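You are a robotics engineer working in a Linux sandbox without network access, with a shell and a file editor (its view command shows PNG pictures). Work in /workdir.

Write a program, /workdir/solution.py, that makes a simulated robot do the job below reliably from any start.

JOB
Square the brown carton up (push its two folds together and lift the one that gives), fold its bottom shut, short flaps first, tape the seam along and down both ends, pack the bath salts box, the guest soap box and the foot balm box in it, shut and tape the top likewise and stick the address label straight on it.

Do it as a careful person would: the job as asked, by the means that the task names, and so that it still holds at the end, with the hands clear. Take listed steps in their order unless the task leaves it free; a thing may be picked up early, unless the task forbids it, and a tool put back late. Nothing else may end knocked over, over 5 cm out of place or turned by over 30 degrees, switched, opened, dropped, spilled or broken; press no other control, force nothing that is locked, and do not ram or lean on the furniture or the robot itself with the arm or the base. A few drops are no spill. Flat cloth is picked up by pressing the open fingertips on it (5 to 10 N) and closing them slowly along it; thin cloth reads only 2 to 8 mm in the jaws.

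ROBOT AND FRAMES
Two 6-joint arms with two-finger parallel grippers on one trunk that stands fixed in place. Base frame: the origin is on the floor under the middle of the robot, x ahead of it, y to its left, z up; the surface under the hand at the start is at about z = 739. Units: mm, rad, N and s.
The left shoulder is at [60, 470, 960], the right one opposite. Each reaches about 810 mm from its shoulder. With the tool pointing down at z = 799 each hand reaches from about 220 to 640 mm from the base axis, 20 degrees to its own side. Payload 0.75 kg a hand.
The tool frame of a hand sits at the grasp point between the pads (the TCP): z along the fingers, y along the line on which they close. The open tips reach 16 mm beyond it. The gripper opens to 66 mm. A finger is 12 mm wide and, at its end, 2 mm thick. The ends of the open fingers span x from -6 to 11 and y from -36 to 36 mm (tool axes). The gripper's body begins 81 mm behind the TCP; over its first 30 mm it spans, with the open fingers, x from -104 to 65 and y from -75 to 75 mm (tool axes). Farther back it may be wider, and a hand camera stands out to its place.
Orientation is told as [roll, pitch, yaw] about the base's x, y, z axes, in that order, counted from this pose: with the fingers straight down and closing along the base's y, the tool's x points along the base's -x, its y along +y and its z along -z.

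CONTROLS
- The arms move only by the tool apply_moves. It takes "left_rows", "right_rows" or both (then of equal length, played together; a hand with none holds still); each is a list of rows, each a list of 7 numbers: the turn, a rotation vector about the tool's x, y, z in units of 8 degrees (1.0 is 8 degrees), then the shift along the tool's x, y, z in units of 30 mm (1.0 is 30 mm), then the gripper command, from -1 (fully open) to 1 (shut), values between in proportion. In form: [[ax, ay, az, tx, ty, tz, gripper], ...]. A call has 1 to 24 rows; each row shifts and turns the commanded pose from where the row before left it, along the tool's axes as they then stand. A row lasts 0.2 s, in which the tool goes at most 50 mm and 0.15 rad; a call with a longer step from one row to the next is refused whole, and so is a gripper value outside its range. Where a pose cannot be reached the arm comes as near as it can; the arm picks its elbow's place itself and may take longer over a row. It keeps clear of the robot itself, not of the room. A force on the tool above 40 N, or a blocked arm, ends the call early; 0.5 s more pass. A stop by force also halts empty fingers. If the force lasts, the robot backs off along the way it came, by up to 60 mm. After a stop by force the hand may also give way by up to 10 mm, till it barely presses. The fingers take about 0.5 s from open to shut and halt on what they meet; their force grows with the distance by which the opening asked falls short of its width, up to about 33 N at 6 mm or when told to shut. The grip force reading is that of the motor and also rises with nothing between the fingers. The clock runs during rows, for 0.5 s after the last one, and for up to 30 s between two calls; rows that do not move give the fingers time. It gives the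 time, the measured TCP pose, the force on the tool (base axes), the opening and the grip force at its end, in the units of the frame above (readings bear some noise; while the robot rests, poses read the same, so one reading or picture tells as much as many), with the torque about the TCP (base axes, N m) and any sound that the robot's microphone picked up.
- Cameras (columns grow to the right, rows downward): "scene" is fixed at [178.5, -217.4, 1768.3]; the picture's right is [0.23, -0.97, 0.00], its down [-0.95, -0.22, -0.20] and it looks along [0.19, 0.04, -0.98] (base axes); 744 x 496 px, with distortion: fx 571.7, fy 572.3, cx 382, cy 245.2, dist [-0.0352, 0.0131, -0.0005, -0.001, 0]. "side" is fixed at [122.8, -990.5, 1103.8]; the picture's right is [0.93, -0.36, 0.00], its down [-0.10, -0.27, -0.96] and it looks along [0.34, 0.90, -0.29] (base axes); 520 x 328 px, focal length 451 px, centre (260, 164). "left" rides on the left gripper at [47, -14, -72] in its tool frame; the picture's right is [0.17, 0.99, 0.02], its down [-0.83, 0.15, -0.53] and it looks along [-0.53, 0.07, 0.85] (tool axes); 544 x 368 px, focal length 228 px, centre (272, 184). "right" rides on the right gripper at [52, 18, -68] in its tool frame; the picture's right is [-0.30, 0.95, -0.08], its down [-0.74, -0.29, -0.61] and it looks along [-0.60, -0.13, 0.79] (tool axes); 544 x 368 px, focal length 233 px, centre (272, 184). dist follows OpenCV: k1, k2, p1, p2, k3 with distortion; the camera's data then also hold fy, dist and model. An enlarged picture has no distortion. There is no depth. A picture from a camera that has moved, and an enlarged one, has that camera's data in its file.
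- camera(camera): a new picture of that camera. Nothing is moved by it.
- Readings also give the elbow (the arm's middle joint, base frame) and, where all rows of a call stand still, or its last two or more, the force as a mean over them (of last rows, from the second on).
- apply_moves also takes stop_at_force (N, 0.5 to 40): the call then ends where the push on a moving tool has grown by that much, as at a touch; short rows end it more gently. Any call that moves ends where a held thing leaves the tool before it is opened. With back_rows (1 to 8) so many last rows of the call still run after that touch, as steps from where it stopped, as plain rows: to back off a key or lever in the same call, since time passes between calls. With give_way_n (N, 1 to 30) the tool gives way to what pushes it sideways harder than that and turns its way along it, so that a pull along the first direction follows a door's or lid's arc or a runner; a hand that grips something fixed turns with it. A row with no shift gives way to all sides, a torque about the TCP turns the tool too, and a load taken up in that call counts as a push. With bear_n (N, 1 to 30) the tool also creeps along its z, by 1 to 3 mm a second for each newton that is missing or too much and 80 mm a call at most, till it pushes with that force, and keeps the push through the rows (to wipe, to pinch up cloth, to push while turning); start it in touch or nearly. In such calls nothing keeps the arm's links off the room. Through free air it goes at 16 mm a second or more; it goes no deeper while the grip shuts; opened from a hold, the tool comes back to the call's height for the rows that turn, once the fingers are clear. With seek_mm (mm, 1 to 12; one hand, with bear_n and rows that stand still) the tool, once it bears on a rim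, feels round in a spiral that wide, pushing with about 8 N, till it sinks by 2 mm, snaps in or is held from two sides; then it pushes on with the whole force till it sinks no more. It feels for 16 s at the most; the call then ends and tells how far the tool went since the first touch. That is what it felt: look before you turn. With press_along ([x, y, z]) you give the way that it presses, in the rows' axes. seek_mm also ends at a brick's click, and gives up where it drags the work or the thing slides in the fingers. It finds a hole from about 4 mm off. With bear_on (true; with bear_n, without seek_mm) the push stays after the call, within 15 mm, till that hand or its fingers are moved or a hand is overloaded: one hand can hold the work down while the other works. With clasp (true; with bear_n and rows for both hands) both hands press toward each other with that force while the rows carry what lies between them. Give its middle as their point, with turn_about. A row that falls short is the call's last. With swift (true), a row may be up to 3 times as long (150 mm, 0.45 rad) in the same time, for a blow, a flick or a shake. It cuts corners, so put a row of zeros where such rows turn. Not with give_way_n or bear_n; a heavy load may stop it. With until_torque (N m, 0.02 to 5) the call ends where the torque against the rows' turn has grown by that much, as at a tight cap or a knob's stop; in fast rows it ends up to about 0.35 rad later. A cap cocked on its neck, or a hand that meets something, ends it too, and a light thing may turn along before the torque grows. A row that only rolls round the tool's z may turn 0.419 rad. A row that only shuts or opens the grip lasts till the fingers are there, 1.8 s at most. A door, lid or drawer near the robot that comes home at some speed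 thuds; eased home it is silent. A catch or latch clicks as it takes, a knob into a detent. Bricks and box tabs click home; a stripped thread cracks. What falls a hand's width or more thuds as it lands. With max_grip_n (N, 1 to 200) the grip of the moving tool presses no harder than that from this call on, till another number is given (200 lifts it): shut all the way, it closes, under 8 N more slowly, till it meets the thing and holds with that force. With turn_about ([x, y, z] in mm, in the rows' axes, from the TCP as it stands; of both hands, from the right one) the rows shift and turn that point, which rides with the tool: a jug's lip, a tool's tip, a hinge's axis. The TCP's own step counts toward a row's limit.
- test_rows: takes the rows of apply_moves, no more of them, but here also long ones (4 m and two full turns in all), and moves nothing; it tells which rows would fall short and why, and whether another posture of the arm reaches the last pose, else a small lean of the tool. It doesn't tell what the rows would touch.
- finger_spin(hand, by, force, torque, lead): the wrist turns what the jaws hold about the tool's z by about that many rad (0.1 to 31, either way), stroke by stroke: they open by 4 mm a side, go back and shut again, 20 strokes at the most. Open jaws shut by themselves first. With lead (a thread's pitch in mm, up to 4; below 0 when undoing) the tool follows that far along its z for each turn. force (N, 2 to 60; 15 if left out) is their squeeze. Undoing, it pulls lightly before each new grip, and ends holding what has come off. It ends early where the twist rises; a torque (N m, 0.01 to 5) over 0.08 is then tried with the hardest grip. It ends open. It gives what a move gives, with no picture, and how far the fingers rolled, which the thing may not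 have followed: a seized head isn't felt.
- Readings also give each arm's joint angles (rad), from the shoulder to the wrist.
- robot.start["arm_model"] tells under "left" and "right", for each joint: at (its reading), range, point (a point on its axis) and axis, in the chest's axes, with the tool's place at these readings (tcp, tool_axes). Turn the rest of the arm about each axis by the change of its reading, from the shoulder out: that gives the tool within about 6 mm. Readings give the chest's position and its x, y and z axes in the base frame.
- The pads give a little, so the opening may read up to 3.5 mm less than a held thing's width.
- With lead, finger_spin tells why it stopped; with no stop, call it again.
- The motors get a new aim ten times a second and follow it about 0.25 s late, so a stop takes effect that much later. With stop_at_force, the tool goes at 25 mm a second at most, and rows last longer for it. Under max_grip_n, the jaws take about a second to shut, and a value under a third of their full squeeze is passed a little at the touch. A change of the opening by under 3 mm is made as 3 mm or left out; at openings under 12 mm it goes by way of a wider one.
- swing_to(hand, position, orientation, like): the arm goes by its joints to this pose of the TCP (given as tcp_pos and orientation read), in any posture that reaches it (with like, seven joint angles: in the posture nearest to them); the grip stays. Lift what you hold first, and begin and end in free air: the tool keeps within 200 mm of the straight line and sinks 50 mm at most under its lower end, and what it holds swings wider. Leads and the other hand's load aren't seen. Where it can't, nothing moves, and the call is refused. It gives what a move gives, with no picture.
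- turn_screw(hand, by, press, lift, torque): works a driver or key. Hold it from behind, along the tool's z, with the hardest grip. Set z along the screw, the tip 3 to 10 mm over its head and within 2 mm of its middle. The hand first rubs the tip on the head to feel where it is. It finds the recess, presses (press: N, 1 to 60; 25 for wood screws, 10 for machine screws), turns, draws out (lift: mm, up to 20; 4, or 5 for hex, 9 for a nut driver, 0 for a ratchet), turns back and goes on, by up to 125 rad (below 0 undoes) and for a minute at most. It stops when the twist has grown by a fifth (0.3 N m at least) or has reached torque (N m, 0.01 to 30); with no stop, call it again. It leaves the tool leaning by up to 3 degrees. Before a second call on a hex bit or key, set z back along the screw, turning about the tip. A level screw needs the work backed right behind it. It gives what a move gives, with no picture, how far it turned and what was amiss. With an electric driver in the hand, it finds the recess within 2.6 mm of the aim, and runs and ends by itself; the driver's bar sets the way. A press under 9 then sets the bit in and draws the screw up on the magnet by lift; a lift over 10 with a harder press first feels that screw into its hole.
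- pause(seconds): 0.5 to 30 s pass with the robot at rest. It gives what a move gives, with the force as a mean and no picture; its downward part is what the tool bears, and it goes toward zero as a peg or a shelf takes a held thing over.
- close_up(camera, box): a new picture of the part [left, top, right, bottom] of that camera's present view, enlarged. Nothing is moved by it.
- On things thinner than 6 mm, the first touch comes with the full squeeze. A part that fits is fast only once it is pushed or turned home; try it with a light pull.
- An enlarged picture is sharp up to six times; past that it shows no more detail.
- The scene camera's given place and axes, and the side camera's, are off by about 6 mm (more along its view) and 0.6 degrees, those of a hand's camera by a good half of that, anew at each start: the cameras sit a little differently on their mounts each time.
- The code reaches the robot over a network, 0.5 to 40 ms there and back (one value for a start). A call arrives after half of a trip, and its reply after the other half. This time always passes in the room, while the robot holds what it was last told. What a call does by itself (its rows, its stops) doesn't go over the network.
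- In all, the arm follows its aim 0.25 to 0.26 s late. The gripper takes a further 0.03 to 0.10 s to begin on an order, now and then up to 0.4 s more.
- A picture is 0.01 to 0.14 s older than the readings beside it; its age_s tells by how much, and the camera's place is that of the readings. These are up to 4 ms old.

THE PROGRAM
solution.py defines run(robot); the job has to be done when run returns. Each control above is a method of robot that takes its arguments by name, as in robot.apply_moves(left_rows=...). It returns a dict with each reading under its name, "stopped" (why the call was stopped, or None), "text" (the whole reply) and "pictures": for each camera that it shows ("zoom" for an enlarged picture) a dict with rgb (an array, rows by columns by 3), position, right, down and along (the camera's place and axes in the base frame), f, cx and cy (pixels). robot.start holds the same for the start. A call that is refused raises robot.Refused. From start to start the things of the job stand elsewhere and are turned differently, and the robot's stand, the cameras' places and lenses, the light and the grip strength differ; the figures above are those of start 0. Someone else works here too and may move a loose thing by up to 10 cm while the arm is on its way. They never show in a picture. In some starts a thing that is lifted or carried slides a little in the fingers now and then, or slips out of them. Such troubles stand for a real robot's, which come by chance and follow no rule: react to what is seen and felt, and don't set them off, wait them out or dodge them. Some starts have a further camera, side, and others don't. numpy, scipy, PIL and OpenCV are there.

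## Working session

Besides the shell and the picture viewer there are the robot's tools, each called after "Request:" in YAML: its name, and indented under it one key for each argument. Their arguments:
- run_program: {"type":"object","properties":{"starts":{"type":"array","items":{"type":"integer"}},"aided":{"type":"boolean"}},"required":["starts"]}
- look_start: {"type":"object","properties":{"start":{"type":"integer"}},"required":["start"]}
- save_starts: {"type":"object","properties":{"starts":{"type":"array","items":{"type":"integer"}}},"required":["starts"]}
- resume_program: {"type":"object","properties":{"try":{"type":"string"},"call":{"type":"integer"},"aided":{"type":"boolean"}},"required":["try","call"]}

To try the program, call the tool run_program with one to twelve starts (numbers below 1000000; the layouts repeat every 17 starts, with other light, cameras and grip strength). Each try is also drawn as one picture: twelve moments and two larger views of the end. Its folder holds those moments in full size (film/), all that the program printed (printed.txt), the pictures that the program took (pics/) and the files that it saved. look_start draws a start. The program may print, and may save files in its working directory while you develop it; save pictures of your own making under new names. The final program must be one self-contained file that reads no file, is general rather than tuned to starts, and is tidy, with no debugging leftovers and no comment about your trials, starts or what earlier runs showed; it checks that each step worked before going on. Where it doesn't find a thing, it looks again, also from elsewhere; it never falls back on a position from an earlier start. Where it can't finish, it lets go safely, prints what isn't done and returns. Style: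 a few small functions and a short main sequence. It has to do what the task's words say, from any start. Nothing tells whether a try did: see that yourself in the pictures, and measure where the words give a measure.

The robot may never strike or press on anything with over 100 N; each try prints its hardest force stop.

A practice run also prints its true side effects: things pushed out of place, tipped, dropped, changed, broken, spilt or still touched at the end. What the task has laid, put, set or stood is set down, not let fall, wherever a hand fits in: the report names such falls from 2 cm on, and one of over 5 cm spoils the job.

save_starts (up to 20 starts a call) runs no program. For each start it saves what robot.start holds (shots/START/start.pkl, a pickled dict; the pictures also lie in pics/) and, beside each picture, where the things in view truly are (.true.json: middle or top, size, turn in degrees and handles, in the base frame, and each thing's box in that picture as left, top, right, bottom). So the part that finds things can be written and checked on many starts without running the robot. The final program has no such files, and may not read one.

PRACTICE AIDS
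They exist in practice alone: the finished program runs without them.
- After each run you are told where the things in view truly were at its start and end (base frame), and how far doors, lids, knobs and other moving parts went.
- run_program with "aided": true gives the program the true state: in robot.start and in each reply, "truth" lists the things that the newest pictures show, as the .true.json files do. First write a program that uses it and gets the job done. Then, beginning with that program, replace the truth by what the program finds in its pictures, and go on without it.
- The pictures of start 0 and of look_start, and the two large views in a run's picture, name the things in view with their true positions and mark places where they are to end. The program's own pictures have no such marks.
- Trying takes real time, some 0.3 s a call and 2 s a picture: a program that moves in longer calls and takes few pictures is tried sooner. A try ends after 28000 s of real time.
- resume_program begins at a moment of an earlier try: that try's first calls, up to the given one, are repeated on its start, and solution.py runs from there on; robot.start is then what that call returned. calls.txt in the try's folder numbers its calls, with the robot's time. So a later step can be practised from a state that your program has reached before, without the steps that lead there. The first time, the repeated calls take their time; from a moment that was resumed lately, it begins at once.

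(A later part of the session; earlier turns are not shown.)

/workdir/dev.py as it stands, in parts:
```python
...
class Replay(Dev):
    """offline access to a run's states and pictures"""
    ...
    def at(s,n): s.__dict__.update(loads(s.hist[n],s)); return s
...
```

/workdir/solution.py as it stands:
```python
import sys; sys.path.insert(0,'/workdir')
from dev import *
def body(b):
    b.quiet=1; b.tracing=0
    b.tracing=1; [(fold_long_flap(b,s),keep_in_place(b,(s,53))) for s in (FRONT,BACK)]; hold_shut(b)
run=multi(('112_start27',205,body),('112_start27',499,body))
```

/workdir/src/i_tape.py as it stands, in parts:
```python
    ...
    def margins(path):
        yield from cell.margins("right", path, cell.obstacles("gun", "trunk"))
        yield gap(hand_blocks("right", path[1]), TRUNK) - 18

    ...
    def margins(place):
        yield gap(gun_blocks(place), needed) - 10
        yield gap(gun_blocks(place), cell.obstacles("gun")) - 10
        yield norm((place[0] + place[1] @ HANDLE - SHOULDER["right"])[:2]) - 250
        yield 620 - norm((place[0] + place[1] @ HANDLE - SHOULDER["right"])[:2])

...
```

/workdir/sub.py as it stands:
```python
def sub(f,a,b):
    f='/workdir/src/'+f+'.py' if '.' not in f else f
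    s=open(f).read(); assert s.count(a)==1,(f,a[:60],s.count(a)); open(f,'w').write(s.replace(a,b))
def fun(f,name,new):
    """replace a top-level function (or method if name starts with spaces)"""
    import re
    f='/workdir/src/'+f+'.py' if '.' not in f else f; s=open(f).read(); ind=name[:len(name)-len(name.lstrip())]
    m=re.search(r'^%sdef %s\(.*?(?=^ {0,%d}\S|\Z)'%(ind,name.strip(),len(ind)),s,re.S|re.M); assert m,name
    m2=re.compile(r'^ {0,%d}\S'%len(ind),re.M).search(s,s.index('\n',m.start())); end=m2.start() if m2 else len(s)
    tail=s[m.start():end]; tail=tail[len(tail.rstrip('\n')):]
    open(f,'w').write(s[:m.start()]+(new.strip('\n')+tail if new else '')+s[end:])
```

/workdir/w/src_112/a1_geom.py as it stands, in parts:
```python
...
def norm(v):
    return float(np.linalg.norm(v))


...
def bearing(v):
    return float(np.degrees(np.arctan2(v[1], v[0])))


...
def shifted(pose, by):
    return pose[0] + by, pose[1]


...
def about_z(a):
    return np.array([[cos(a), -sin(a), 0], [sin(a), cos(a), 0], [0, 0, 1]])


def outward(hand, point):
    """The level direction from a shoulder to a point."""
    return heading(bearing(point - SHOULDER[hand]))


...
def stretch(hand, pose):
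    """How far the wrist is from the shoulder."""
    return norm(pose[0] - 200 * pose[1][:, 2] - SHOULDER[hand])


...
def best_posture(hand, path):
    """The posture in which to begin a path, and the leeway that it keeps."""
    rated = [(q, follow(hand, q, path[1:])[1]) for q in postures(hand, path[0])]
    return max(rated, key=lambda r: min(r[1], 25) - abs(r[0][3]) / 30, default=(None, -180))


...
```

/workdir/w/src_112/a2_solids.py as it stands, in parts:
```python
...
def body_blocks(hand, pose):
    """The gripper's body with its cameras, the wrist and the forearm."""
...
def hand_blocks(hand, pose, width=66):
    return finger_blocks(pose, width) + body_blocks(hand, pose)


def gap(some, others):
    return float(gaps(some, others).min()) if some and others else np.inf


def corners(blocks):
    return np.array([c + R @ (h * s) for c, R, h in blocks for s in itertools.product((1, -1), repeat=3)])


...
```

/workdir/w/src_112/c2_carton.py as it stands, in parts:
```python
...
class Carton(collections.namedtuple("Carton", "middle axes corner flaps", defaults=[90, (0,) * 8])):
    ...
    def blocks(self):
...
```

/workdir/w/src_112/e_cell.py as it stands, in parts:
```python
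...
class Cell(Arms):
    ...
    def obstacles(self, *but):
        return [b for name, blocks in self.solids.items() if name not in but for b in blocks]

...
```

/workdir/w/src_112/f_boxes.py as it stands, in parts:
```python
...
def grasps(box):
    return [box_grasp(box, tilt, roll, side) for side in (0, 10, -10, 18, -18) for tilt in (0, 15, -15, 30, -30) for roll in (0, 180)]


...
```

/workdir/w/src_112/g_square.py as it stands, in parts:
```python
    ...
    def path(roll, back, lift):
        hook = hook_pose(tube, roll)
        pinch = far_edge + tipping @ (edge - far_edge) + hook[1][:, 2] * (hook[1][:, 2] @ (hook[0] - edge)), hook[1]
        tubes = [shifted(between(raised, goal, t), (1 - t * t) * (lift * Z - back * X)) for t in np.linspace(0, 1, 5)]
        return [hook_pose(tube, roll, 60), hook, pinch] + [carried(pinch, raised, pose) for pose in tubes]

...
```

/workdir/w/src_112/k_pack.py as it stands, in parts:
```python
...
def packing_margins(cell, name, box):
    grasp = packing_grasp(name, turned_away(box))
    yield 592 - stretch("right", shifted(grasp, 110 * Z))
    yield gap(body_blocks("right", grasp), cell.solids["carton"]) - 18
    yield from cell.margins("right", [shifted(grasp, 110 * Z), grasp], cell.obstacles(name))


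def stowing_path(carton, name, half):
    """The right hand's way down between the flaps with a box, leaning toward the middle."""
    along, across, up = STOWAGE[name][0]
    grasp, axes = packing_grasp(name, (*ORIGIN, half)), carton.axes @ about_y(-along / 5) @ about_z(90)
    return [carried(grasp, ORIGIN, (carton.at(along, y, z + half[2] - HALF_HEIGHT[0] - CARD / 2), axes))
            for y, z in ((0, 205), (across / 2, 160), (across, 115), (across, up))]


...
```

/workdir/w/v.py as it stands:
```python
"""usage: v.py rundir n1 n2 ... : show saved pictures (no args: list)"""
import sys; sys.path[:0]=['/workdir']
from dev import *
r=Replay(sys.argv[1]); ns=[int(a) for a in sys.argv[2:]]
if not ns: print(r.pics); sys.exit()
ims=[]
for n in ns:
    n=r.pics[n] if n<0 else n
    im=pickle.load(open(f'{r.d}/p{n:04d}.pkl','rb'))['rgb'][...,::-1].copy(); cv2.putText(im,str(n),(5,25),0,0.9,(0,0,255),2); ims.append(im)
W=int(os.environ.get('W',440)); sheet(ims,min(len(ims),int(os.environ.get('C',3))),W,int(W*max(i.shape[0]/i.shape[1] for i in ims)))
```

```bash
cd /workdir; cat src/k_pack.py src/f_boxes.py; TAIL=14 ./lg.sh 112_start23 330 9999 | tail -30
```

```text
# ---------------------------------------------------------------- packing

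# For each box: where its bottom is let go (along, across, up), and how it is gripped (ahead of its middle, deep, tilt).
# The bath salts lie on the other two, so that the ends stay free for the short flaps to swing in.
STOWAGE = {"guest soap": ((-30, 25, 17), (10, 12, 25)),
           "foot balm": ((29, 24, 15), (10, 15, 25)),
           "bath salts": ((4, 6, 48), (15, 20, 15))}


def packing_grasp(name, box):
    (middle, R, half), (ahead, deep, tilt) = box, STOWAGE[name][1]
    return tips_at(middle + R @ [ahead, 0, half[2] - deep], leaning(R[:, 0], tilt))


def turned_away(box):
    """The same box with its x pointing away from the right shoulder."""
    return box[0], box[1] @ about_z(180 * (box[1][:, 0] @ outward("right", box[0]) < 0)), box[2]


def packing_margins(cell, name, box):
    grasp = packing_grasp(name, turned_away(box))
    yield 592 - stretch("right", shifted(grasp, 110 * Z))
    yield gap(body_blocks("right", grasp), cell.solids["carton"]) - 18
    yield from cell.margins("right", [shifted(grasp, 110 * Z), grasp], cell.obstacles(name))


def stowing_path(carton, name, half):
    """The right hand's way down between the flaps with a box, leaning toward the middle."""
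    along, across, up = STOWAGE[name][0]
    grasp, axes = packing_grasp(name, (*ORIGIN, half)), carton.axes @ about_y(-along / 5) @ about_z(90)
    return [carried(grasp, ORIGIN, (carton.at(along, y, z + half[2] - HALF_HEIGHT[0] - CARD / 2), axes))
            for y, z in ((0, 205), (across / 2, 160), (across, 115), (across, up))]


def is_packed(cell, name):
    cell.solids["carton"] = keep_in_place(cell).blocks()
    return (np.abs(cell.carton.axes.T @ (cell.see_box(name)[0] - cell.carton.middle))[:2] < [LONG / 2, WIDE / 2]).all()


def hand_over(cell, name):
    """Bring a box within the right hand's reach with the left one, which sets others aside if they take up the room."""
    spots = sorted(itertools.product(range(260, 520, 15), range(-10, 170, 15), range(-45, 16, 15)),
                   key=lambda s: norm(np.subtract(s, [335, 80, -15])))
    spots = [(x, y, bearing(outward("right", np.array([x, y, 0]))) + askew + end) for x, y, askew in spots for end in (0, 180)]
    for again in range(5):
        if min(packing_margins(cell, name, cell.solids[name][0])) > (-3 if again else 5):
            return
        if again:
            clear_boxes(cell, [block(cell.table * Z, np.eye(3), [300, 20, 0], [430, 150, 60])], name)
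        with contextlib.suppress(NoRoom):
            move_box(cell, name, spots, [], lambda spot: packing_margins(cell, name, spot))
        cell.park("left")
        cell.see_box(name)
    raise Failed(f"the {name} box is out of reach")


@persistent
def pack_box(cell, name):
    """Put a box in with the right hand; if that is stopped on the way, it takes the box back."""
    if is_packed(cell, name):
        return
    hand_over(cell, name)
    box, (grasp, _) = pick_box(cell, "right", name, lambda box: [packing_grasp(name, turned_away(box))] * 2)
    above, path = shifted(grasp, 200 * Z - 30 * outward("right", box[0])), stowing_path(cell.carton, name, box[2])
    cell.move(right=above)
    cell.reach(right=path, height=1030)
    cell.settle(right=path[0])
    cell.trace = lambda i: [cell.carton.axes.T @ (p - cell.carton.middle) + 52.4 * Z for p in (cell.tips("right"), np.array(cell.truth[name + " box"]["centre"]))] + [cell.truth[name + " box"].get("tilt"), cell.truth[name + " box"]["n"], cell.now["right_force"]]  # DEV
    if cell.move(right=[cell.leading("right", pose) for pose in path[1:]], speed=70):
        cell.jaws(right=min(cell.width("right") + 9, 66))
        cell.move(right=path[::-1], speed=100)
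    else:
        cell.move(right=path[0], speed=100)
        cell.reach(right=[above, grasp], height=1030)
        lower_box(cell, "right", grasp)
        cell.move(right=above)
    if not is_packed(cell, name):
        raise Mishap(f"the {name} box is not in the carton")


def pack(cell):
    for name in STOWAGE:
        pack_box(cell, name)
        cell.solids[name] = []
    cell.solids["carton"] = []


# ---------------------------------------------------------------- moving the boxes

BOX_GRIP = 12


def box_grasp(box, tilt, roll, side):
    """Fingers across a box, leaning along it by tilt. If they also lean sideways, they draw it out till they are upright."""
    middle, R, half = box
    tips, axes = middle + (half[2] - 20) * Z, leaning(R[:, 0], tilt, roll)
    return [tips_at(tips, turn(R[:, 0], side) @ axes), tips_at(tips - 60 * sin(side) * R[:, 1], axes)]


def carried(pose, old, new):
    """Where a pose gets to that rides along with a thing."""
    R = new[1] @ old[1].T
    return new[0] + R @ (pose[0] - old[0]), R @ pose[1]


def grasps(box):
    return [box_grasp(box, tilt, roll, side) for side in (0, 10, -10, 18, -18) for tilt in (0, 15, -15, 30, -30) for roll in (0, 180)]


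def pick_box(cell, hand, name, plan):
    """Lift a box. plan(box) gives the hand's path, from the grasp and the pose to lift from on; the box as last seen and that path are returned."""
    for again in range(6):
        before, box = cell.solids[name], cell.see_box(name)
        grasp = plan(box)[0]
        cell.reach(**{hand: [shifted(grasp, 70 * Z), grasp], hand + "_width": 66}, height=980)
        box = refind_box(cell.eyes.look(hand), name, box, cell.table) or (again and norm(box[0] - before[0][0]) < 2 and box)
        if box:
            path = plan(box)
            if norm(rotvec(path[0][1].T @ grasp[1])) > 20:
                cell.reach(**{hand: [shifted(path[0], 70 * Z), path[0]]}, height=900)
            cell.arrive(**{hand: shifted(path[0], 32 * Z)})
            cell.arrive(**{hand: path[0]}, speed=80)
            cell.jaws(force=BOX_GRIP, rest=5, **{hand: 0})
            cell.solids[name] = []
            cell.move(**{hand: [shifted(cell.leading(hand, path[1]), h * Z) for h in (0, 0, 0, 110)]})
            if cell.width(hand) > 1.5 * box[2][1]:
                return box, path
            cell.solids[name] = [box]
            cell.jaws(**{hand: 66})
        cell.park(hand)
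    raise Failed(f"the {name} box could not be picked up")


def lower_box(cell, hand, pose):
    """Set a held box down where the hand has this pose, and let go."""
    cell.arrive(**{hand: shifted(pose, 14 * Z)}, within=3)
    for _ in range(3):
        height = cell.pose(hand)[0][2]
        cell.shift(**{hand: -min(height - pose[0][2] + 5, 16) * Z}, speed=40)
        if cell.pose(hand)[0][2] < pose[0][2] + 1 or height - cell.pose(hand)[0][2] < 1:
            break
    cell.jaws(**{hand: 66})


@persistent
def move_box(cell, name, spots, keep_clear, also=lambda spot: ()):
    """Carry a box with the left hand to the best of some places (x, y, yaw)."""
    others, chosen = cell.obstacles(name), {}

    def plan(box):
        def place_margins(spot):
            yield min(map(cell.on_table, corners([spot])))
            yield gap([spot], others + keep_clear) - 15
            yield from also(spot)
            yield from cell.margins("left", [shifted(carried(grasp[1], drawn, spot), h * Z) for h in (110, 0)], others)

        grasp = best(grasps(box), lambda g: cell.margins("left", [shifted(g[0], 70 * Z), g[0], shifted(g[1], 110 * Z)], others), 7, f"grasp the {name} box")
        drawn = shifted(box, tips_of(grasp[1]) - tips_of(grasp[0]))
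        chosen["spot"] = best(((np.array([x, y, box[0][2]]), about_z(yaw), box[2]) for x, y, yaw in spots),
                              place_margins, 12, f"put the {name} box")
        return grasp + [carried(grasp[1], drawn, chosen["spot"])]

    cell.park("right")
    place = pick_box(cell, "left", name, plan)[1][2]
    cell.reach([shifted(place, 110 * Z), place], height=900)
    lower_box(cell, "left", place)
    cell.shift(90 * Z)
    cell.solids[name] = [chosen["spot"]]


def clear_boxes(cell, needed, *but):
    """Set aside the boxes that stand where room is needed."""
    spots = sorted(itertools.product(range(260, 600, 20), range(120, 460, 20), range(0, 360, 45)),
                   key=lambda s: np.hypot(s[0] - 380, s[1] - 250))
    for name in sorted(filter(cell.solids.get, BOXES), key=lambda name: -cell.solids[name][0][0][1]):
        for _ in range(3):
            if name not in but and gap(cell.solids[name], needed) < 15:
                move_box(cell, name, spots, needed)
[338] seen [415 -183 -49 87 90 90 90 90] [79] [411 -190 873]
[357] == done 3 turn_over [415 -165 -50]
[358] seen [416 -157 -52 93 0 0 0 0] [87] [413 -165 799] | [473 -117 799 -53 90]
[402] seen [416 -157 -52 92 0 0 0 0] [88] [413 -165 799]
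[404] seen [416 -157 -52 93 0 0 0 0] [89] [413 -165 799]
[438] seen [416 -156 -52 93 0 0 0 0] [89] [413 -165 799]
[440] seen [417 -157 -52 93 0 0 0 0] [90] [413 -165 799]
[451] ent call last):
 File "/workdir/dev.py" line 78 in run
 try: body(b)
 File "solution.py" line 5 in body
 def body(b): steps(b)
 File "/workdir/dev.py" line 85 in steps
 for i in range(max(first,b.n>0),last): STEPS[i](b); b.park(); b.say('== done',i,STEPS[i].__name__,np.r_[b.workplace.middle[:2],b.workplace.yaw] if i in(1,3) else '')
 File "/workdir/src/k_pack.py" line 85 in pack
 pack_box(cell name)
 File "/workdir/src/e_cell.py" line 130 in repeated
 return step(cell *arguments)
 File "/workdir/src/k_pack.py" line 64 in pack_box
 hand_over(cell name)
 File "/workdir/src/k_pack.py" line 56 in hand_over
 raise Failed(f"the {name} box is out of reach")
dev.Failed: the bath salts box is out of reach
[451] END t 866 real 892
```

```bash
cd /workdir; export OMP_NUM_THREADS=1; cat > w/t1.py <<'E'
import sys; sys.path[:0]=['/workdir']
from dev import *
r=Replay('112_start23').at(449)
name='bath salts'
print({k:[(b[0].round(),round(bearing(b[1][:,0])),b[2].round()) for b in v][:2] for k,v in r.solids.items()})
print(r.edges)
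print(list(packing_margins(r,name,r.solids[name][0])))
box=r.solids[name][0]; others=r.obstacles(name)
for g,(a) in zip(grasps(box),[(side,tilt,roll) for side in (0, 10, -10, 18, -18) for tilt in (0, 15, -15, 30, -30) for roll in (0, 180)]):
    m=np.array(list(r.margins("left", [shifted(g[0], 70 * Z), g[0], shifted(g[1], 110 * Z)], others)))
    if m.min()>-25: print(a,m.round(),{k:round(gap(hand_blocks('left',g[0],66),v)) for k,v in r.solids.items() if v and k!=name})
E
python3 w/t1.py; python3 w/v.py 112_start23 | tr -d '\n' | tail -c 100; W=900 python3 w/v.py 112_start23 -1
```

```text
{'trunk': [(array([-12.,   0., 715.]), 0, array([188., 600., 115.]))], 'leaflet': [(array([ 870., -142.,  793.]), -6, array([ 96., 215.,  44.])), (array([ 870., -142.,  837.]), -6, array([ 64., 215.,  88.]))], 'gun': [(array([ 378., -525.,  777.]), -5, array([64., 12., 14.])), (array([ 582., -558.,  777.]), -5, array([37., 29., 29.]))], 'feeder': [(array([674., 157., 786.]), 31, array([59., 60., 38.])), (array([651., 144., 823.]), 31, array([57., 38.,  0.]))], 'guest soap': [], 'bath salts': [(array([401., 225., 768.]), 89, array([55., 26., 20.]))], 'foot balm': [], 'carton': [(array([ 359., -207.,  801.]), -52, array([110.,   2.,  51.])), (array([ 359., -207.,  890.]), -52, array([106.,   2.,  38.]))]}
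[(array([ 1. , -0.1,  0. ]), np.int64(330)), (array([-0.1, -1. ,  0. ]), np.int64(-535))]
[-158.4584342107329, 149.89871627139456, -175, 130.30786423202028, np.float64(85.32141864891025)]
(0, 0, 0) [ 40. 108. 105. 128.] {'trunk': 151, 'leaflet': 331, 'gun': 534, 'feeder': 108, 'carton': 167}
(0, 0, 180) [ 40. 108. 105. 128.] {'trunk': 151, 'leaflet': 331, 'gun': 531, 'feeder': 108, 'carton': 129}
(0, 15, 0) [ 40. 122.  85. 128.] {'trunk': 151, 'leaflet': 330, 'gun': 497, 'feeder': 108, 'carton': 125}
(0, 15, 180) [ 39. 101.  96. 111.] {'trunk': 150, 'leaflet': 329, 'gun': 495, 'feeder': 108, 'carton': 96}
(0, -15, 0) [ 30. 128. 103. 132.] {'trunk': 154, 'leaflet': 333, 'gun': 576, 'feeder': 116, 'carton': 201}
(0, -15, 180) [ 30. 128.  85. 132.] {'trunk': 154, 'leaflet': 333, 'gun': 570, 'feeder': 115, 'carton': 162}
(0, 30, 0) [ 32. 121.  62. 128.] {'trunk': 150, 'leaflet': 327, 'gun': 464, 'feeder': 108, 'carton': 85}
(0, 30, 180) [31. 70. 64. 75.] {'trunk': 150, 'leaflet': 327, 'gun': 461, 'feeder': 108, 'carton': 67}
(0, -30, 0) [ 30. 133.  64. 139.] {'trunk': 153, 'leaflet': 336, 'gun': 660, 'feeder': 118, 'carton': 227}
(0, -30, 180) [ 30. 132.  62. 139.] {'trunk': 153, 'leaflet': 336, 'gun': 633, 'feeder': 116, 'carton': 200}
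(10, 0, 0) [ 40. 108.  96. 118.] {'trunk': 168, 'leaflet': 313, 'gun': 516, 'feeder': 96, 'carton': 178}
(10, 0, 180) [ 40. 108.  96. 118.] {'trunk': 168, 'leaflet': 313, 'gun': 512, 'feeder': 96, 'carton': 129}
(10, 15, 0) [ 35. 108.  80. 122.] {'trunk': 166, 'leaflet': 312, 'gun': 488, 'feeder': 96, 'carton': 136}
(10, 15, 180) [ 34. 100.  92. 111.] {'trunk': 166, 'leaflet': 312, 'gun': 485, 'feeder': 96, 'carton': 96}
(10, -15, 0) [ 43. 119.  92. 122.] {'trunk': 168, 'leaflet': 330, 'gun': 591, 'feeder': 107, 'carton': 201}
(10, -15, 180) [ 43. 119.  80. 122.] {'trunk': 168, 'leaflet': 327, 'gun': 583, 'feeder': 104, 'carton': 162}
(10, 30, 0) [ 28.  98.  56. 120.] {'trunk': 163, 'leaflet': 313, 'gun': 454, 'feeder': 96, 'carton': 86}
(10, 30, 180) [27. 70. 59. 75.] {'trunk': 162, 'leaflet': 313, 'gun': 451, 'feeder': 96, 'carton': 67}
(10, -30, 0) [ 41. 129.  59. 131.] {'trunk': 165, 'leaflet': 340, 'gun': 660, 'feeder': 116, 'carton': 227}
(10, -30, 180) [ 41. 126.  56. 131.] {'trunk': 166, 'leaflet': 339, 'gun': 633, 'feeder': 114, 'carton': 200}
(-10, 0, 0) [ 28. 137.  99. 138.] {'trunk': 137, 'leaflet': 348, 'gun': 560, 'feeder': 125, 'carton': 173}
(-10, 0, 180) [ 28. 129.  99. 131.] {'trunk': 137, 'leaflet': 348, 'gun': 556, 'feeder': 125, 'carton': 129}
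(-10, 15, 0) [ 30. 134.  80. 138.] {'trunk': 136, 'leaflet': 345, 'gun': 520, 'feeder': 122, 'carton': 137}
(-10, 15, 180) [ 42. 102.  92. 111.] {'trunk': 136, 'leaflet': 344, 'gun': 517, 'feeder': 122, 'carton': 96}
(-10, -15, 0) [ 16. 141.  92. 142.] {'trunk': 137, 'leaflet': 353, 'gun': 598, 'feeder': 129, 'carton': 201}
(-10, -15, 180) [ 16. 141.  80. 142.] {'trunk': 137, 'leaflet': 353, 'gun': 595, 'feeder': 129, 'carton': 162}
(-10, 30, 0) [ 24. 126.  56. 136.] {'trunk': 136, 'leaflet': 340, 'gun': 481, 'feeder': 120, 'carton': 97}
(-10, 30, 180) [34. 70. 59. 75.] {'trunk': 136, 'leaflet': 340, 'gun': 478, 'feeder': 120, 'carton': 67}
(-10, -30, 0) [ 19. 129.  59. 147.] {'trunk': 138, 'leaflet': 355, 'gun': 649, 'feeder': 140, 'carton': 227}
(-10, -30, 180) [ 19. 126.  56. 147.] {'trunk': 138, 'leaflet': 355, 'gun': 633, 'feeder': 140, 'carton': 200}
(18, 0, 0) [ 36. 104.  85. 109.] {'trunk': 183, 'leaflet': 299, 'gun': 528, 'feeder': 85, 'carton': 178}
(18, 0, 180) [ 35. 104.  82. 109.] {'trunk': 183, 'leaflet': 299, 'gun': 526, 'feeder': 82, 'carton': 129}
(18, 15, 0) [ 31. 104.  74. 117.] {'trunk': 180, 'leaflet': 300, 'gun': 475, 'feeder': 82, 'carton': 153}
(18, 15, 180) [ 30. 101.  79. 111.] {'trunk': 179, 'leaflet': 300, 'gun': 472, 'feeder': 82, 'carton': 96}
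(18, -15, 0) [ 39. 109.  79. 119.] {'trunk': 181, 'leaflet': 301, 'gun': 614, 'feeder': 90, 'carton': 201}
(18, -15, 180) [ 39. 109.  74. 119.] {'trunk': 182, 'leaflet': 300, 'gun': 595, 'feeder': 90, 'carton': 162}
(18, 30, 0) [ 23. 104.  51. 115.] {'trunk': 174, 'leaflet': 305, 'gun': 442, 'feeder': 82, 'carton': 102}
(18, 30, 180) [23. 70. 54. 75.] {'trunk': 173, 'leaflet': 305, 'gun': 439, 'feeder': 82, 'carton': 67}
(18, -30, 0) [ 39. 123.  54. 127.] {'trunk': 177, 'leaflet': 337, 'gun': 660, 'feeder': 111, 'carton': 227}
(18, -30, 180) [ 39. 121.  51. 126.] {'trunk': 177, 'leaflet': 334, 'gun': 633, 'feeder': 109, 'carton': 200}
(-18, 0, 0) [ 20. 142.  90. 141.] {'trunk': 121, 'leaflet': 363, 'gun': 580, 'feeder': 140, 'carton': 178}
(-18, 0, 180) [ 21. 131.  90. 131.] {'trunk': 121, 'leaflet': 363, 'gun': 563, 'feeder': 140, 'carton': 129}
(-18, 15, 0) [ 18. 137.  74. 133.] {'trunk': 122, 'leaflet': 358, 'gun': 540, 'feeder': 135, 'carton': 153}
(-18, 15, 180) [ 40. 102.  79. 111.] {'trunk': 122, 'leaflet': 358, 'gun': 536, 'feeder': 135, 'carton': 96}
(-18, -15, 0) [  4. 145.  79. 144.] {'trunk': 122, 'leaflet': 367, 'gun': 617, 'feeder': 147, 'carton': 201}
(-18, -15, 180) [  5. 144.  74. 144.] {'trunk': 121, 'leaflet': 367, 'gun': 595, 'feeder': 147, 'carton': 162}
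(-18, 30, 0) [ 20. 121.  51. 133.] {'trunk': 121, 'leaflet': 352, 'gun': 505, 'feeder': 129, 'carton': 106}
(-18, 30, 180) [36. 70. 54. 75.] {'trunk': 121, 'leaflet': 351, 'gun': 501, 'feeder': 129, 'carton': 67}
(-18, -30, 0) [ 13. 124.  54. 138.] {'trunk': 122, 'leaflet': 378, 'gun': 649, 'feeder': 156, 'carton': 227}
(-18, -30, 180) [ 13. 121.  51. 138.] {'trunk': 122, 'leaflet': 378, 'gun': 633, 'feeder': 156, 'carton': 200}
 405, 406, 408, 422, 423, 426, 438, 439, 440, 441, 442, 443, 444, 445, 446, 447, 448, 449, 450, 451]
```

View /workdir/w/a.png

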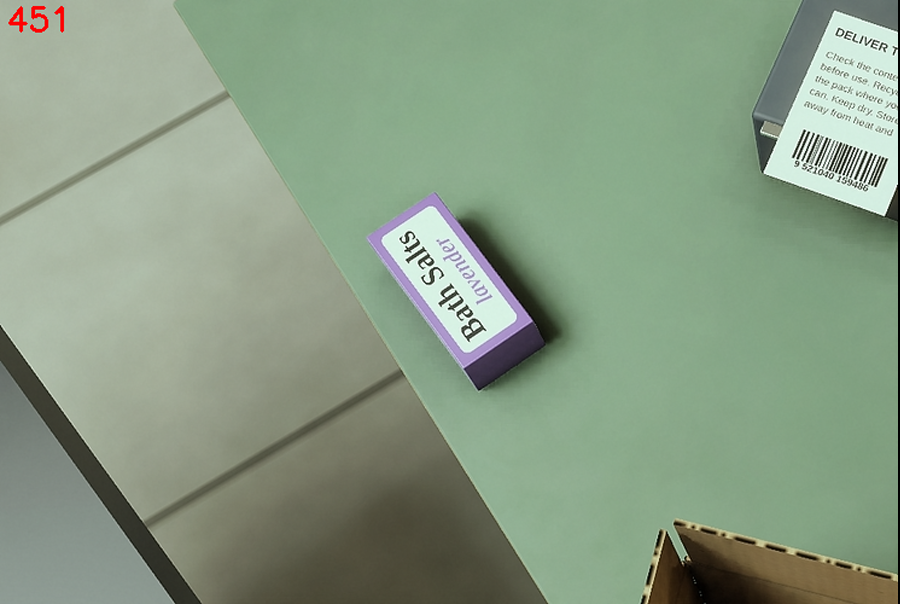

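```bash
cd /workdir; export OMP_NUM_THREADS=1; cat > w/t1.py <<'E'
import sys; sys.path[:0]=['/workdir']
from dev import *
import dev
r=Replay('112_start23').at(449)
name='bath salts'
box=r.solids[name][0]; others=r.obstacles(name)
spots = sorted(itertools.product(range(350, 450, 15), range(-10, 120, 15), range(-45, 16, 15)),key=lambda s: norm(np.subtract(s, [335, 80, -15])))
for tilt in 15,20,25:
    STOWAGE[name]=(STOWAGE[name][0],(15,20,tilt)); out=[]
    for x,y,a in spots:
        spot=(np.array([x,y,box[0][2]]),about_z(bearing(outward('right',np.array([x,y,0])))+a),box[2])
        m=[min(map(r.on_table, corners([spot]))),gap([spot], others) - 15]
        if min(m)<-12: continue
        m+=list(packing_margins(r,name,spot)); out.append((min(m),x,y,a,np.round(m)))
    out.sort(key=lambda o:-o[0]); print(tilt); [print(o) for o in out[:4]]
E
python3 w/t1.py; cat dry.py
```

```text
15
(np.float64(-5.729413850818503), 365, 50, 15, array([-6., 11., 12., -6., 19., 18., 12.]))
(np.float64(-6.171877295346576), 365, 65, 15, array([-6., 22., -1.,  5., 15., 29., 23.]))
(-11.529912614570215, 395, 50, 0, array([ 11.,   3.,  -2., -12.,  15.,  15.,   6.]))
(-14.259209256119995, 380, 50, 15, array([  8.,   2.,   4., -14.,  17.,  15.,   4.]))
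20
(-2.6118968081526646, 380, 80, 15, array([ 7., 24., -3., -0., 14., 27., 18.]))
(np.float64(-4.112180942718737), 380, 80, 0, array([-4., 33., -1.,  4., 14., 38., 22.]))
(-5.564165158862366, 395, 65, 0, array([11., 14.,  4., -6., 16., 22., 12.]))
(np.float64(-6.171877295346576), 365, 65, 15, array([-6., 22., 17., -2., 19., 25., 16.]))
25
(0.2512762486715516, 380, 95, 15, array([ 7., 35.,  2.,  0., 14., 33., 18.]))
(-0.40932009314398243, 395, 80, 0, array([10., 25., 10., -0., 16., 30., 18.]))
(np.float64(-1.8782226402042284), 395, 80, -30, array([-2., 50., -0., -2., 13., 28., 16.]))
(-2.1205376058178445, 395, 95, 0, array([ 9., 35., -2., 10., 13., 41., 28.]))
"""dry run of solution.py on an ideal robot with blind (stubbed) vision. usage: dry.py  (resume state)  |  import: mock(cell)"""
import sys,os,re,pickle,inspect; sys.path.insert(0,'/workdir'); os.makedirs('/workdir/w/dry',exist_ok=True); os.chdir('/workdir/w/dry')
import dev
from dev import *
class FV:
    pose=(np.array([200,-200,1700.]),np.eye(3)); hiding=[]
    def mask(s,c): return 0
dev.fit=lambda sc,guess,*a,**k:(np.array(guess,float),np.ones(4))
_pin,_sl=dev.pin_ledge,dev.see_lying
dev.slip_under=lambda c,f:c.move(right=[fold_pose(f,0,o) for o in (28,0)])
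dev.pin_ledge=lambda c,a:c.move([pin_pose(flat_frame(c,c.flat),a,0,h) for h in (45,4)])
dev.see_lying=lambda c,angles,f:_sl(c,[19] if len(angles)>1 else angles,f)
dev.tape_shows=lambda *a:np.ones(3); dev.tape_shows.dbg=np.ones(1)
dev.patches=lambda *a:[]; dev.refind_label=lambda v,l:l
dev.flap_angle=lambda v,c,s,e:e
dev.Eyes.look=dev.Eyes.around=lambda *a,**k:FV()
class Mock:
    Refused=ValueError
    def __init__(s,c):
        s.c=c; s.now=dict(c.now); s.aim=dict(c.sent); s.q={h:c.joints(h)-c.offsets[h] for h in HANDS}; s.bad={}; s.t=0; s.hold=2.5
        dev.find_box=lambda v,name,floor:(c.solids[name] or [c.carton])[0]; dev.refind_box=lambda v,n,b,f:b; dev.find_gun=lambda v,t:c.gun; dev.refind_gun=lambda v,g:g; dev.refind_gun.dbg=0,0; dev.find_label=lambda v,h:c.label if h<c.table+80 else (np.r_[label_spot(c.carton)[0][:2],h],c.carton.axes)
    def flag(s,kind,val):
        st=[f'{f.function}:{f.lineno}' for f in inspect.stack(0) if '/src/' in f.filename and 'b_arms' not in f.filename or f.function=='body'][:2]
        k=(kind,'<'.join(st)); s.bad[k]=min(s.bad.get(k,999),val)
    def apply_moves(s,**kw):
        for i in range(max(len(kw.get(h+'_rows',[])) for h in HANDS)):
            s.t+=.2
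            for h in HANDS:
                if h+'_rows' not in kw: continue
                p,R=s.aim[h]; r=np.array(kw[h+'_rows'][i]); assert norm(r[:3])*8<=8.6 and norm(r[3:6])*30<=50
                s.aim[h]=p,R=p+R@r[3:6]*30,R@turn(r[:3],8); q=nearest(h,(p,R),s.q[h])
                if q is None: s.flag(h+' far',598-norm(p-200*R[:,2]-SHOULDER[h]))
                else:
                    s.q[h]=q; room=min(*(q-LIMITS[:,0]),*(LIMITS[:,1]-q))
                    if room<0: s.flag(h+' j%d'%(1+np.argmin(np.minimum(q-LIMITS[:,0],LIMITS[:,1]-q))),room)
                if s.c.push[h].any(): p,R=nudged(h,(p,R),s.q[h],-force_lead(h,s.q[h],s.c.push[h])-friction_lead(h,s.q[h],s.c.rising[h],s.c.push[h][2]))
                q=np.radians(s.q[h]*([-1,1,1,-1,1,-1] if h=='left' else 1)); w=33*(1-r[6])
                fs=[f.function for f in inspect.stack(0)] if w<1 else []
                if w<1: w=50 if 'pick_box' in fs else 21 if 'pick_gun' in fs else s.now[h+'_grip_width'] if s.now[h+'_grip_width'] in(50,21) else 2.5
                s.now.update({h+'_tcp_pos':list(p),h+'_orientation':list(Rotation.from_matrix(R@DOWN).as_euler('xyz')),h+'_grip_width':w,h+'_joint angles':list(np.insert(q,2,0))})
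                if i%2==0 and r[:6].any():
                    B=hand_blocks(h,(p,R),w); o=HANDS[h=='left']
                    g=gap(B,hand_blocks(o,s.aim[o],s.now[o+'_grip_width']))
                    if g<int(os.environ.get('AA',4)): s.flag('arm-arm',g)
                    for k,b in [(k,b) for k,b in s.c.solids.items() if b and len(b[0])==3]:
                        g=gap(B[8:] if k in BOXES or k=='gun' else B,b)
                        if g<(16 if k=='trunk' else -21 if k=='carton' and h=='right' and p[1]<-60 else -9 if k=='feeder' and abs(R[2,1])>.7 else 3): s.flag(h+' '+k,g)
        return {**s.now,'t':s.t,'text':'t: heard: rip, snap','stopped':None}
    def pause(s,seconds): s.t+=seconds; return {**s.now,'t':s.t,'text':'t:','stopped':None}
    def swing_to(s,**k): return s.pause(0)
    def report(s): return '; '.join(f'{k[0]} {v:.0f} {k[1]}' for k,v in s.bad.items())
def go(b):
    n=b.n; b.robot=Mock(b); b.zoom=b.snap=b.save=lambda *a,**k:None; b.truth={}; err=''
    try: solution.body(b)
    except Failed as e:
        tb=e.__traceback__; fs=[]
        while tb: fs.append(tb); tb=tb.tb_next
        err='FAILED '+str(e)+' '+'<'.join(f'{f.tb_frame.f_code.co_name}:{f.tb_lineno}' for f in fs[:-4:-1]); L=fs[-1].tb_frame.f_locals
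        if 'goals' in L:
            for h,p in as_paths(L['left'],L['right']).items():
                q=L['goals'][h][0]
                for i,x in enumerate(p):
                    q=None if q is None else nearest(h,x,q)
                    if q is None or leeway(q)<0: err+=f' {h}[{i}] {None if q is None else q.round()} {stretch(h,x):.0f}'; break
    except Exception: err=traceback.format_exc()[-700:]
    if os.environ.get('ALL'): print(open('log.txt').read())
    return 't=%.0f calls=%d '%(b.robot.t,b.n-n)+b.robot.report()+' '+err
def layout(k):
    b=Dev.__new__(Dev); b.__dict__.update(pickle.load(open('/workdir/w/cells.pkl','rb'))[k].__dict__); b.eyes.arms=b; b.gun_home=b.gun
    b.n=1; b.log=open('log.txt','w'); return f'{k}: '+go(b)
if __name__=='__main__':
    import solution, multiprocessing
    m=re.search(r"harness\(body,\('(\w+)',(\d+)\)",open('/workdir/solution.py').read())
    if m and len(sys.argv)<2: print(go(Dev(None,(m[1],int(m[2])))))
    else:
        for r in multiprocessing.Pool(2).imap(layout,[int(a) for a in sys.argv[1:]] or range(17)): print(r)
```

```bash
cd /workdir; export OMP_NUM_THREADS=1; cat > w/t1.py <<'E'
import sys; sys.path[:0]=['/workdir']
from dev import *
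import dev
r=Replay('112_start23').at(449)
c=r.carton; print(c)
def rep(name,half):
    P=stowing_path(c,name,np.array(half))
    print(name,STOWAGE[name],[ (round(gap(body_blocks('right',p),c.blocks())),round(stretch('right',p))) for p in P], round(best_posture('right',P)[1]))
rep('guest soap',[40,26,15]); rep('foot balm',[37,20,18])
for across in 6,10,14:
  for tilt in 15,20,25:
    STOWAGE['bath salts']=((4,across,48),(15,20,tilt)); rep('bath salts',[55,26,20])
E
python3 w/t1.py; cat src/a2_solids.py src/c2_carton.py
```

```text
Carton(middle=array([ 417. , -157.5,  800.9]), axes=array([[ 0.6,  0.8,  0. ],
       [-0.8,  0.6,  0. ],
       [ 0. ,  0. ,  1. ]]), corner=np.float64(92.9653204875093), flaps=(np.float64(0.0), np.float64(0.0), np.float64(0.0), np.float64(0.0), 90, 90, 90, 90))
guest soap ((-30, 25, 17), (10, 12, 25)) [(85, 447), (40, 440), (13, 437), (-6, 422)] 9
foot balm ((29, 24, 15), (10, 15, 25)) [(88, 448), (43, 439), (13, 436), (-5, 419)] 10
bath salts ((4, 6, 48), (15, 20, 15)) [(105, 490), (60, 474), (16, 461), (5, 447)] 29
bath salts ((4, 6, 48), (15, 20, 20)) [(98, 471), (53, 455), (9, 443), (-2, 428)] 21
bath salts ((4, 6, 48), (15, 20, 25)) [(90, 452), (45, 436), (2, 424), (-8, 410)] 13
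bath salts ((4, 10, 48), (15, 20, 15)) [(105, 490), (60, 475), (19, 465), (9, 451)] 29
bath salts ((4, 10, 48), (15, 20, 20)) [(98, 471), (53, 457), (13, 446), (2, 432)] 21
bath salts ((4, 10, 48), (15, 20, 25)) [(90, 452), (45, 438), (6, 428), (-4, 414)] 13
bath salts ((4, 14, 48), (15, 20, 15)) [(105, 490), (60, 477), (23, 469), (13, 455)] 30
bath salts ((4, 14, 48), (15, 20, 20)) [(98, 471), (53, 459), (17, 450), (6, 436)] 22
bath salts ((4, 14, 48), (15, 20, 25)) [(90, 452), (45, 440), (10, 432), (0, 418)] 14

# ---------------------------------------------------------------- solids, as lists of blocks

def block(origin, R, low, high):
    low, high = np.asarray(low, float), np.asarray(high, float)
    return origin + R @ (low + high) / 2, R, np.abs(high - low) / 2


def finger_blocks(pose, width):
    slices = (4, 16, 8, 5), (-14, 4, 14, 11), (-34, -14, 21, 18), (-75, -34, 29, 22)
    return [block(*pose, [-x, s * width / 2, low], [x, s * (width / 2 + y), high])
            for low, high, x, y in slices for s in (1, -1)]


def body_blocks(hand, pose):
    """The gripper's body with its cameras, the wrist and the forearm."""
    parts = (([-30, -75, -100], [30, 75, -77]), ([-112, -26, -138], [15, 26, -95]),
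             ([15, -28, -90], [68, 28, -64]), ([-36, -36, -225], [36, 36, -125]))
    blocks = [block(*pose, *part) for part in parts]
    for q in postures(hand, pose)[:1]:
        blocks.append(block(pose[0] - 200 * pose[1][:, 2], about_z(q[0]) @ about_y(q[1] + q[2]),
                            [-30, -30, -300], [30, 30, 20]))
    return blocks


def gaps(some, others):
    """How far each block is at least from each of the others; below 0 they overlap."""
    ca, Ra, ha = (np.array(v)[:, None] for v in zip(*some))
    cb, Rb, hb = (np.array(v)[None] for v in zip(*others))
    A, B = np.broadcast_arrays(Ra.swapaxes(-1, -2), Rb.swapaxes(-1, -2))
    across = np.cross(A[:, :, :, None], B[:, :, None]).reshape(*A.shape[:2], 9, 3) + 1e-9
    axes = np.concatenate([A, B, across / np.linalg.norm(across, axis=-1, keepdims=True)], axis=2)
    spans = sum((np.abs(axes @ R) * h[:, :, None]).sum(-1) for R, h in ((Ra, ha), (Rb, hb)))
    return (np.abs((axes * (ca - cb)[:, :, None]).sum(-1)) - spans).max(-1)


def hand_blocks(hand, pose, width=66):
    return finger_blocks(pose, width) + body_blocks(hand, pose)


def gap(some, others):
    return float(gaps(some, others).min()) if some and others else np.inf


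def corners(blocks):
    return np.array([c + R @ (h * s) for c, R, h in blocks for s in itertools.product((1, -1), repeat=3)])


TRUNK = [block(np.zeros(3), np.eye(3), [-200, -600, 600], [175, 600, 830])]


# ---------------------------------------------------------------- the carton

LONG, WIDE, CARD, FLAP = 220, 150, 3.6, 76.5
HALF_HEIGHT = 50.6, 46.7
BROWN = 38, 28, 0.16, 0.62, 0.12


class Carton(collections.namedtuple("Carton", "middle axes corner flaps", defaults=[90, (0,) * 8])):
    """The axes run along the front wall, to the back and toward the first four flaps.
    Walls and flaps go in the order front, right, back, left."""

    @property
    def yaw(self):
        return bearing(self.axes[:, 0])

    def at(self, *place):
        return self.middle + self.axes @ place

    def blocks(self):
        blocks, side = [], about_z(self.corner) @ X
        for i, (along, at) in enumerate(((X, -side * WIDE), (side, X * LONG), (-X, side * WIDE), (-side, -X * LONG))):
            R = self.axes @ np.array([[along[0], -along[1], 0], [along[1], along[0], 0], Z])
            c = self.at(*at / 2) - R[:, 1] * CARD / 2
            half, height = (LONG, WIDE)[i % 2] / 2, HALF_HEIGHT[i % 2]
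            blocks.append((c, R, np.array([half, CARD / 2, height])))
            for end, angle in (1, self.flaps[i]), (-1, self.flaps[i + 4]):
                F = R @ np.array([X, [0, cos(angle), end * sin(angle)], [0, -end * sin(angle), cos(angle)]])
                blocks.append((c + end * (height * R[:, 2] + FLAP / 2 * F[:, 2]), F,
                               np.array([half - CARD, CARD / 2, FLAP / 2])))
        return blocks


def lying(x, y, table, yaw, corner=2):
    """The carton on its front wall, whose middle is at x, y."""
    ex = heading(yaw)
    middle = np.array([x, y, table + CARD]) + WIDE / 2 * (cos(corner) * ex + sin(corner) * Z)
    return Carton(middle, np.column_stack([ex, Z, np.cross(ex, Z)]), corner)
```

```bash
cd /workdir; export OMP_NUM_THREADS=1; python3 - <<'E'
from sub import *
sub('f_boxes',"yield min(map(cell.on_table, corners([spot])))","yield min(map(cell.on_table, corners([spot]))) / 2 + 10")
sub('k_pack',"range(-10, 170, 15), range(-45, 16, 15)","range(-10, 170, 15), range(-45, 31, 15)")
E
cat > w/t1.py <<'E'
import sys; sys.path[:0]=['/workdir']
from dev import *
import dev
r=Replay('112_start23').at(449)
name='bath salts'
box=r.solids[name][0]; others=r.obstacles(name)
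spots = sorted(itertools.product(range(260, 520, 15), range(-10, 170, 15), range(-45, 31, 15)),key=lambda s: norm(np.subtract(s, [335, 80, -15])))
for tilt in 15,:
    STOWAGE[name]=(STOWAGE[name][0],(15,20,tilt)); out=[]
    for x,y,a in spots:
        spot=(np.array([x,y,box[0][2]]),about_z(bearing(outward('right',np.array([x,y,0])))+a),box[2])
        m=[min(map(r.on_table, corners([spot])))/2+10,gap([spot], others) - 15]
        if min(m)<-5: continue
        m+=list(packing_margins(r,name,spot)); out.append((min(m),x,y,a,np.round(m)))
    out.sort(key=lambda o:-o[0]); print(tilt); [print(o) for o in out[:4]]
E
python3 w/t1.py;  ./lg.sh 112_start25 560 9999 | tail -22 | cut -c1-130;  python3 w/v.py 112_start25 | tr -d '\n' | tail -c 100; grep -n "def label_block" -A75 src/c3_find.py
```

```text
15
(np.float64(1.712558279977486), 350, 65, 30, array([ 2., 25.,  2.,  5., 16., 30., 23.]))
(np.float64(-0.03653371461425081), 350, 65, 15, array([-0., 31.,  6., 11., 17., 38., 29.]))
(-0.6718076235739545, 365, 65, 15, array([ 7., 22., -1.,  5., 15., 29., 23.]))
(-4.6538726627507, 365, 65, 30, array([10., 16., -5., -4., 14., 21., 14.]))
[597] snap rip snap
[615] seen [411 -163 -49 92 90 90 90 90] [89] [415 -161 792]
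[616] tape [-46 -46 -45 -46 -45 -45 -46 -45 -45 -45 -45 -46 -46 -46 -45 -46 -45 -45 -44 -44 -44]
[618] tape [-36 -36 -35 -34 -34 -35 -34]
[619] tape [-22 -23 -26 -26 -26 -25 -24]
[620] shown [np.float64(1) np.float64(1) np.float64(1)]
[620] == done 5 seal 
[622] seen [411 -163 -49 91 90 90 90 90] [89] [415 -161 792]
[634] label None
[653] ~~~~^^^
 File "/workdir/dev.py" line 85 in steps
 for i in range(max(first,b.n>0),last): STEPS[i](b); b.park(); b.say('== done',i,STEPS[i].__name__,np.r_[b.workplace.middle[:2],b.
 File "/workdir/src/l_label.py" line 83 in stick_label
 lay = take_label(cell)
 File "/workdir/src/l_label.py" line 56 in take_label
 cell.see_label(cell.label[0] 200)
 File "/workdir/src/e_cell.py" line 84 in see_label
 self.label = self.seek("address label" lambda v: find_label(v self.table + 75) near radius)
 File "/workdir/src/e_cell.py" line 64 in seek
 raise Failed(f"the {what} is not to be seen")
dev.Failed: the address label is not to be seen
[653] END t 1288 real 1422
 564, 567, 578, 588, 594, 615, 616, 618, 619, 621, 622, 624, 634, 637, 638, 640, 643, 646, 649, 652]131:def label_block(pose):
132-    return block(*pose, [-57, -38, -0.2], [57, 38, 0.2])
133-
134-
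135-def refind_label(view, label):
136-    """The label where it about lies; a part of its outline will do."""
137-    mask, height = filled(view, pale(view), 5), label[0][2]
138-    x, seen = fit(lambda x: [(view, view.pose, [label_block((np.r_[x[:2], height], about_z(x[2])))], mask)],
139-                  [*label[0][:2], bearing(label[1][:, 0])], [10, 10, 5], (6, 3), step=3)
140-    refind_label.dbg = seen  # DEV
141-    return (np.r_[x[:2], height], about_z(wrap(x[2], 180))) if seen[0] > 0.3 else None
142-
143-
144-def find_label(view, height):
145-    """The pose of the address label at a height: x runs along it, away from the robot."""
146-    for middle, length, width, yaw, fill in patches(view, filled(view, pale(view), 5), height, 5):
147-        if abs(length - 114) < 14 and abs(width - 76) < 12 and fill > 0.8:
148-            label = np.r_[middle[:2], height], about_z(wrap(yaw, 180))
149-            return refind_label(view, label) or label
150-
151-
152-def find_leaflet(view, table):
153-    """The standing leaflet as blocks: its foot is the nearest long line with table before it and white behind."""
154-    green, white, rated = view.mask(GREEN), view.mask(WHITE[:4] + (0.5,)) & ~view.mask(GREEN), []
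155-    for yaw in range(-36, 37, 3):
156-        grid = np.mgrid[480:900:4, -900:500:10, table:table + 1].T[0] @ about_z(yaw).T
157-        before, behind = (sample(m, view.pixels(grid + d * heading(yaw))) for m, d in ((green, -8), (white, 8)))
158-        score = ndimage.uniform_filter1d(before * behind, 42, axis=0, mode="constant") - np.arange(grid.shape[1]) / 400
159-        rated.append((score.max(), grid.reshape(-1, 3)[score.argmax()], about_z(yaw)))
160-    score, *foot = max(rated, key=lambda r: r[0])
161-    return [block(*foot, [d, -215, 0], [193 - d, 215, 2.76 * (d + 32)]) for d in (0, 32, 64) if score > 0.2]
162-
163-
164-def find_table(view, table):
165-    """The table's front and left edges, each as its inward direction and its distance: lines with green behind them only."""
166-    green = view.mask(GREEN)
167-    bare = ~green & (view.bright > 0.03) & (view.vivid < 0.36)
168-
169-    def edge(yaw, grid):
170-        before, behind, beyond = (sample(mask, view.pixels((grid.T[0] + [d, 0, table]) @ about_z(yaw).T))
171-                                  for mask, d in ((bare, -6), (green, 6), (green, -20)))
172-        score = (before * behind - beyond).mean(0)
173-        return score.max(), yaw, grid[0, score.argmax(), 0, 0]
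174-
175-    front = max(edge(yaw, np.mgrid[120:420:3, -560:400:8, :1]) for yaw in range(-24, 25))
176-    return [(heading(yaw), distance) for _, yaw, distance in (front, edge(front[1] - 90, np.mgrid[-700:-200:3, 250:750:8, :1]))]
```

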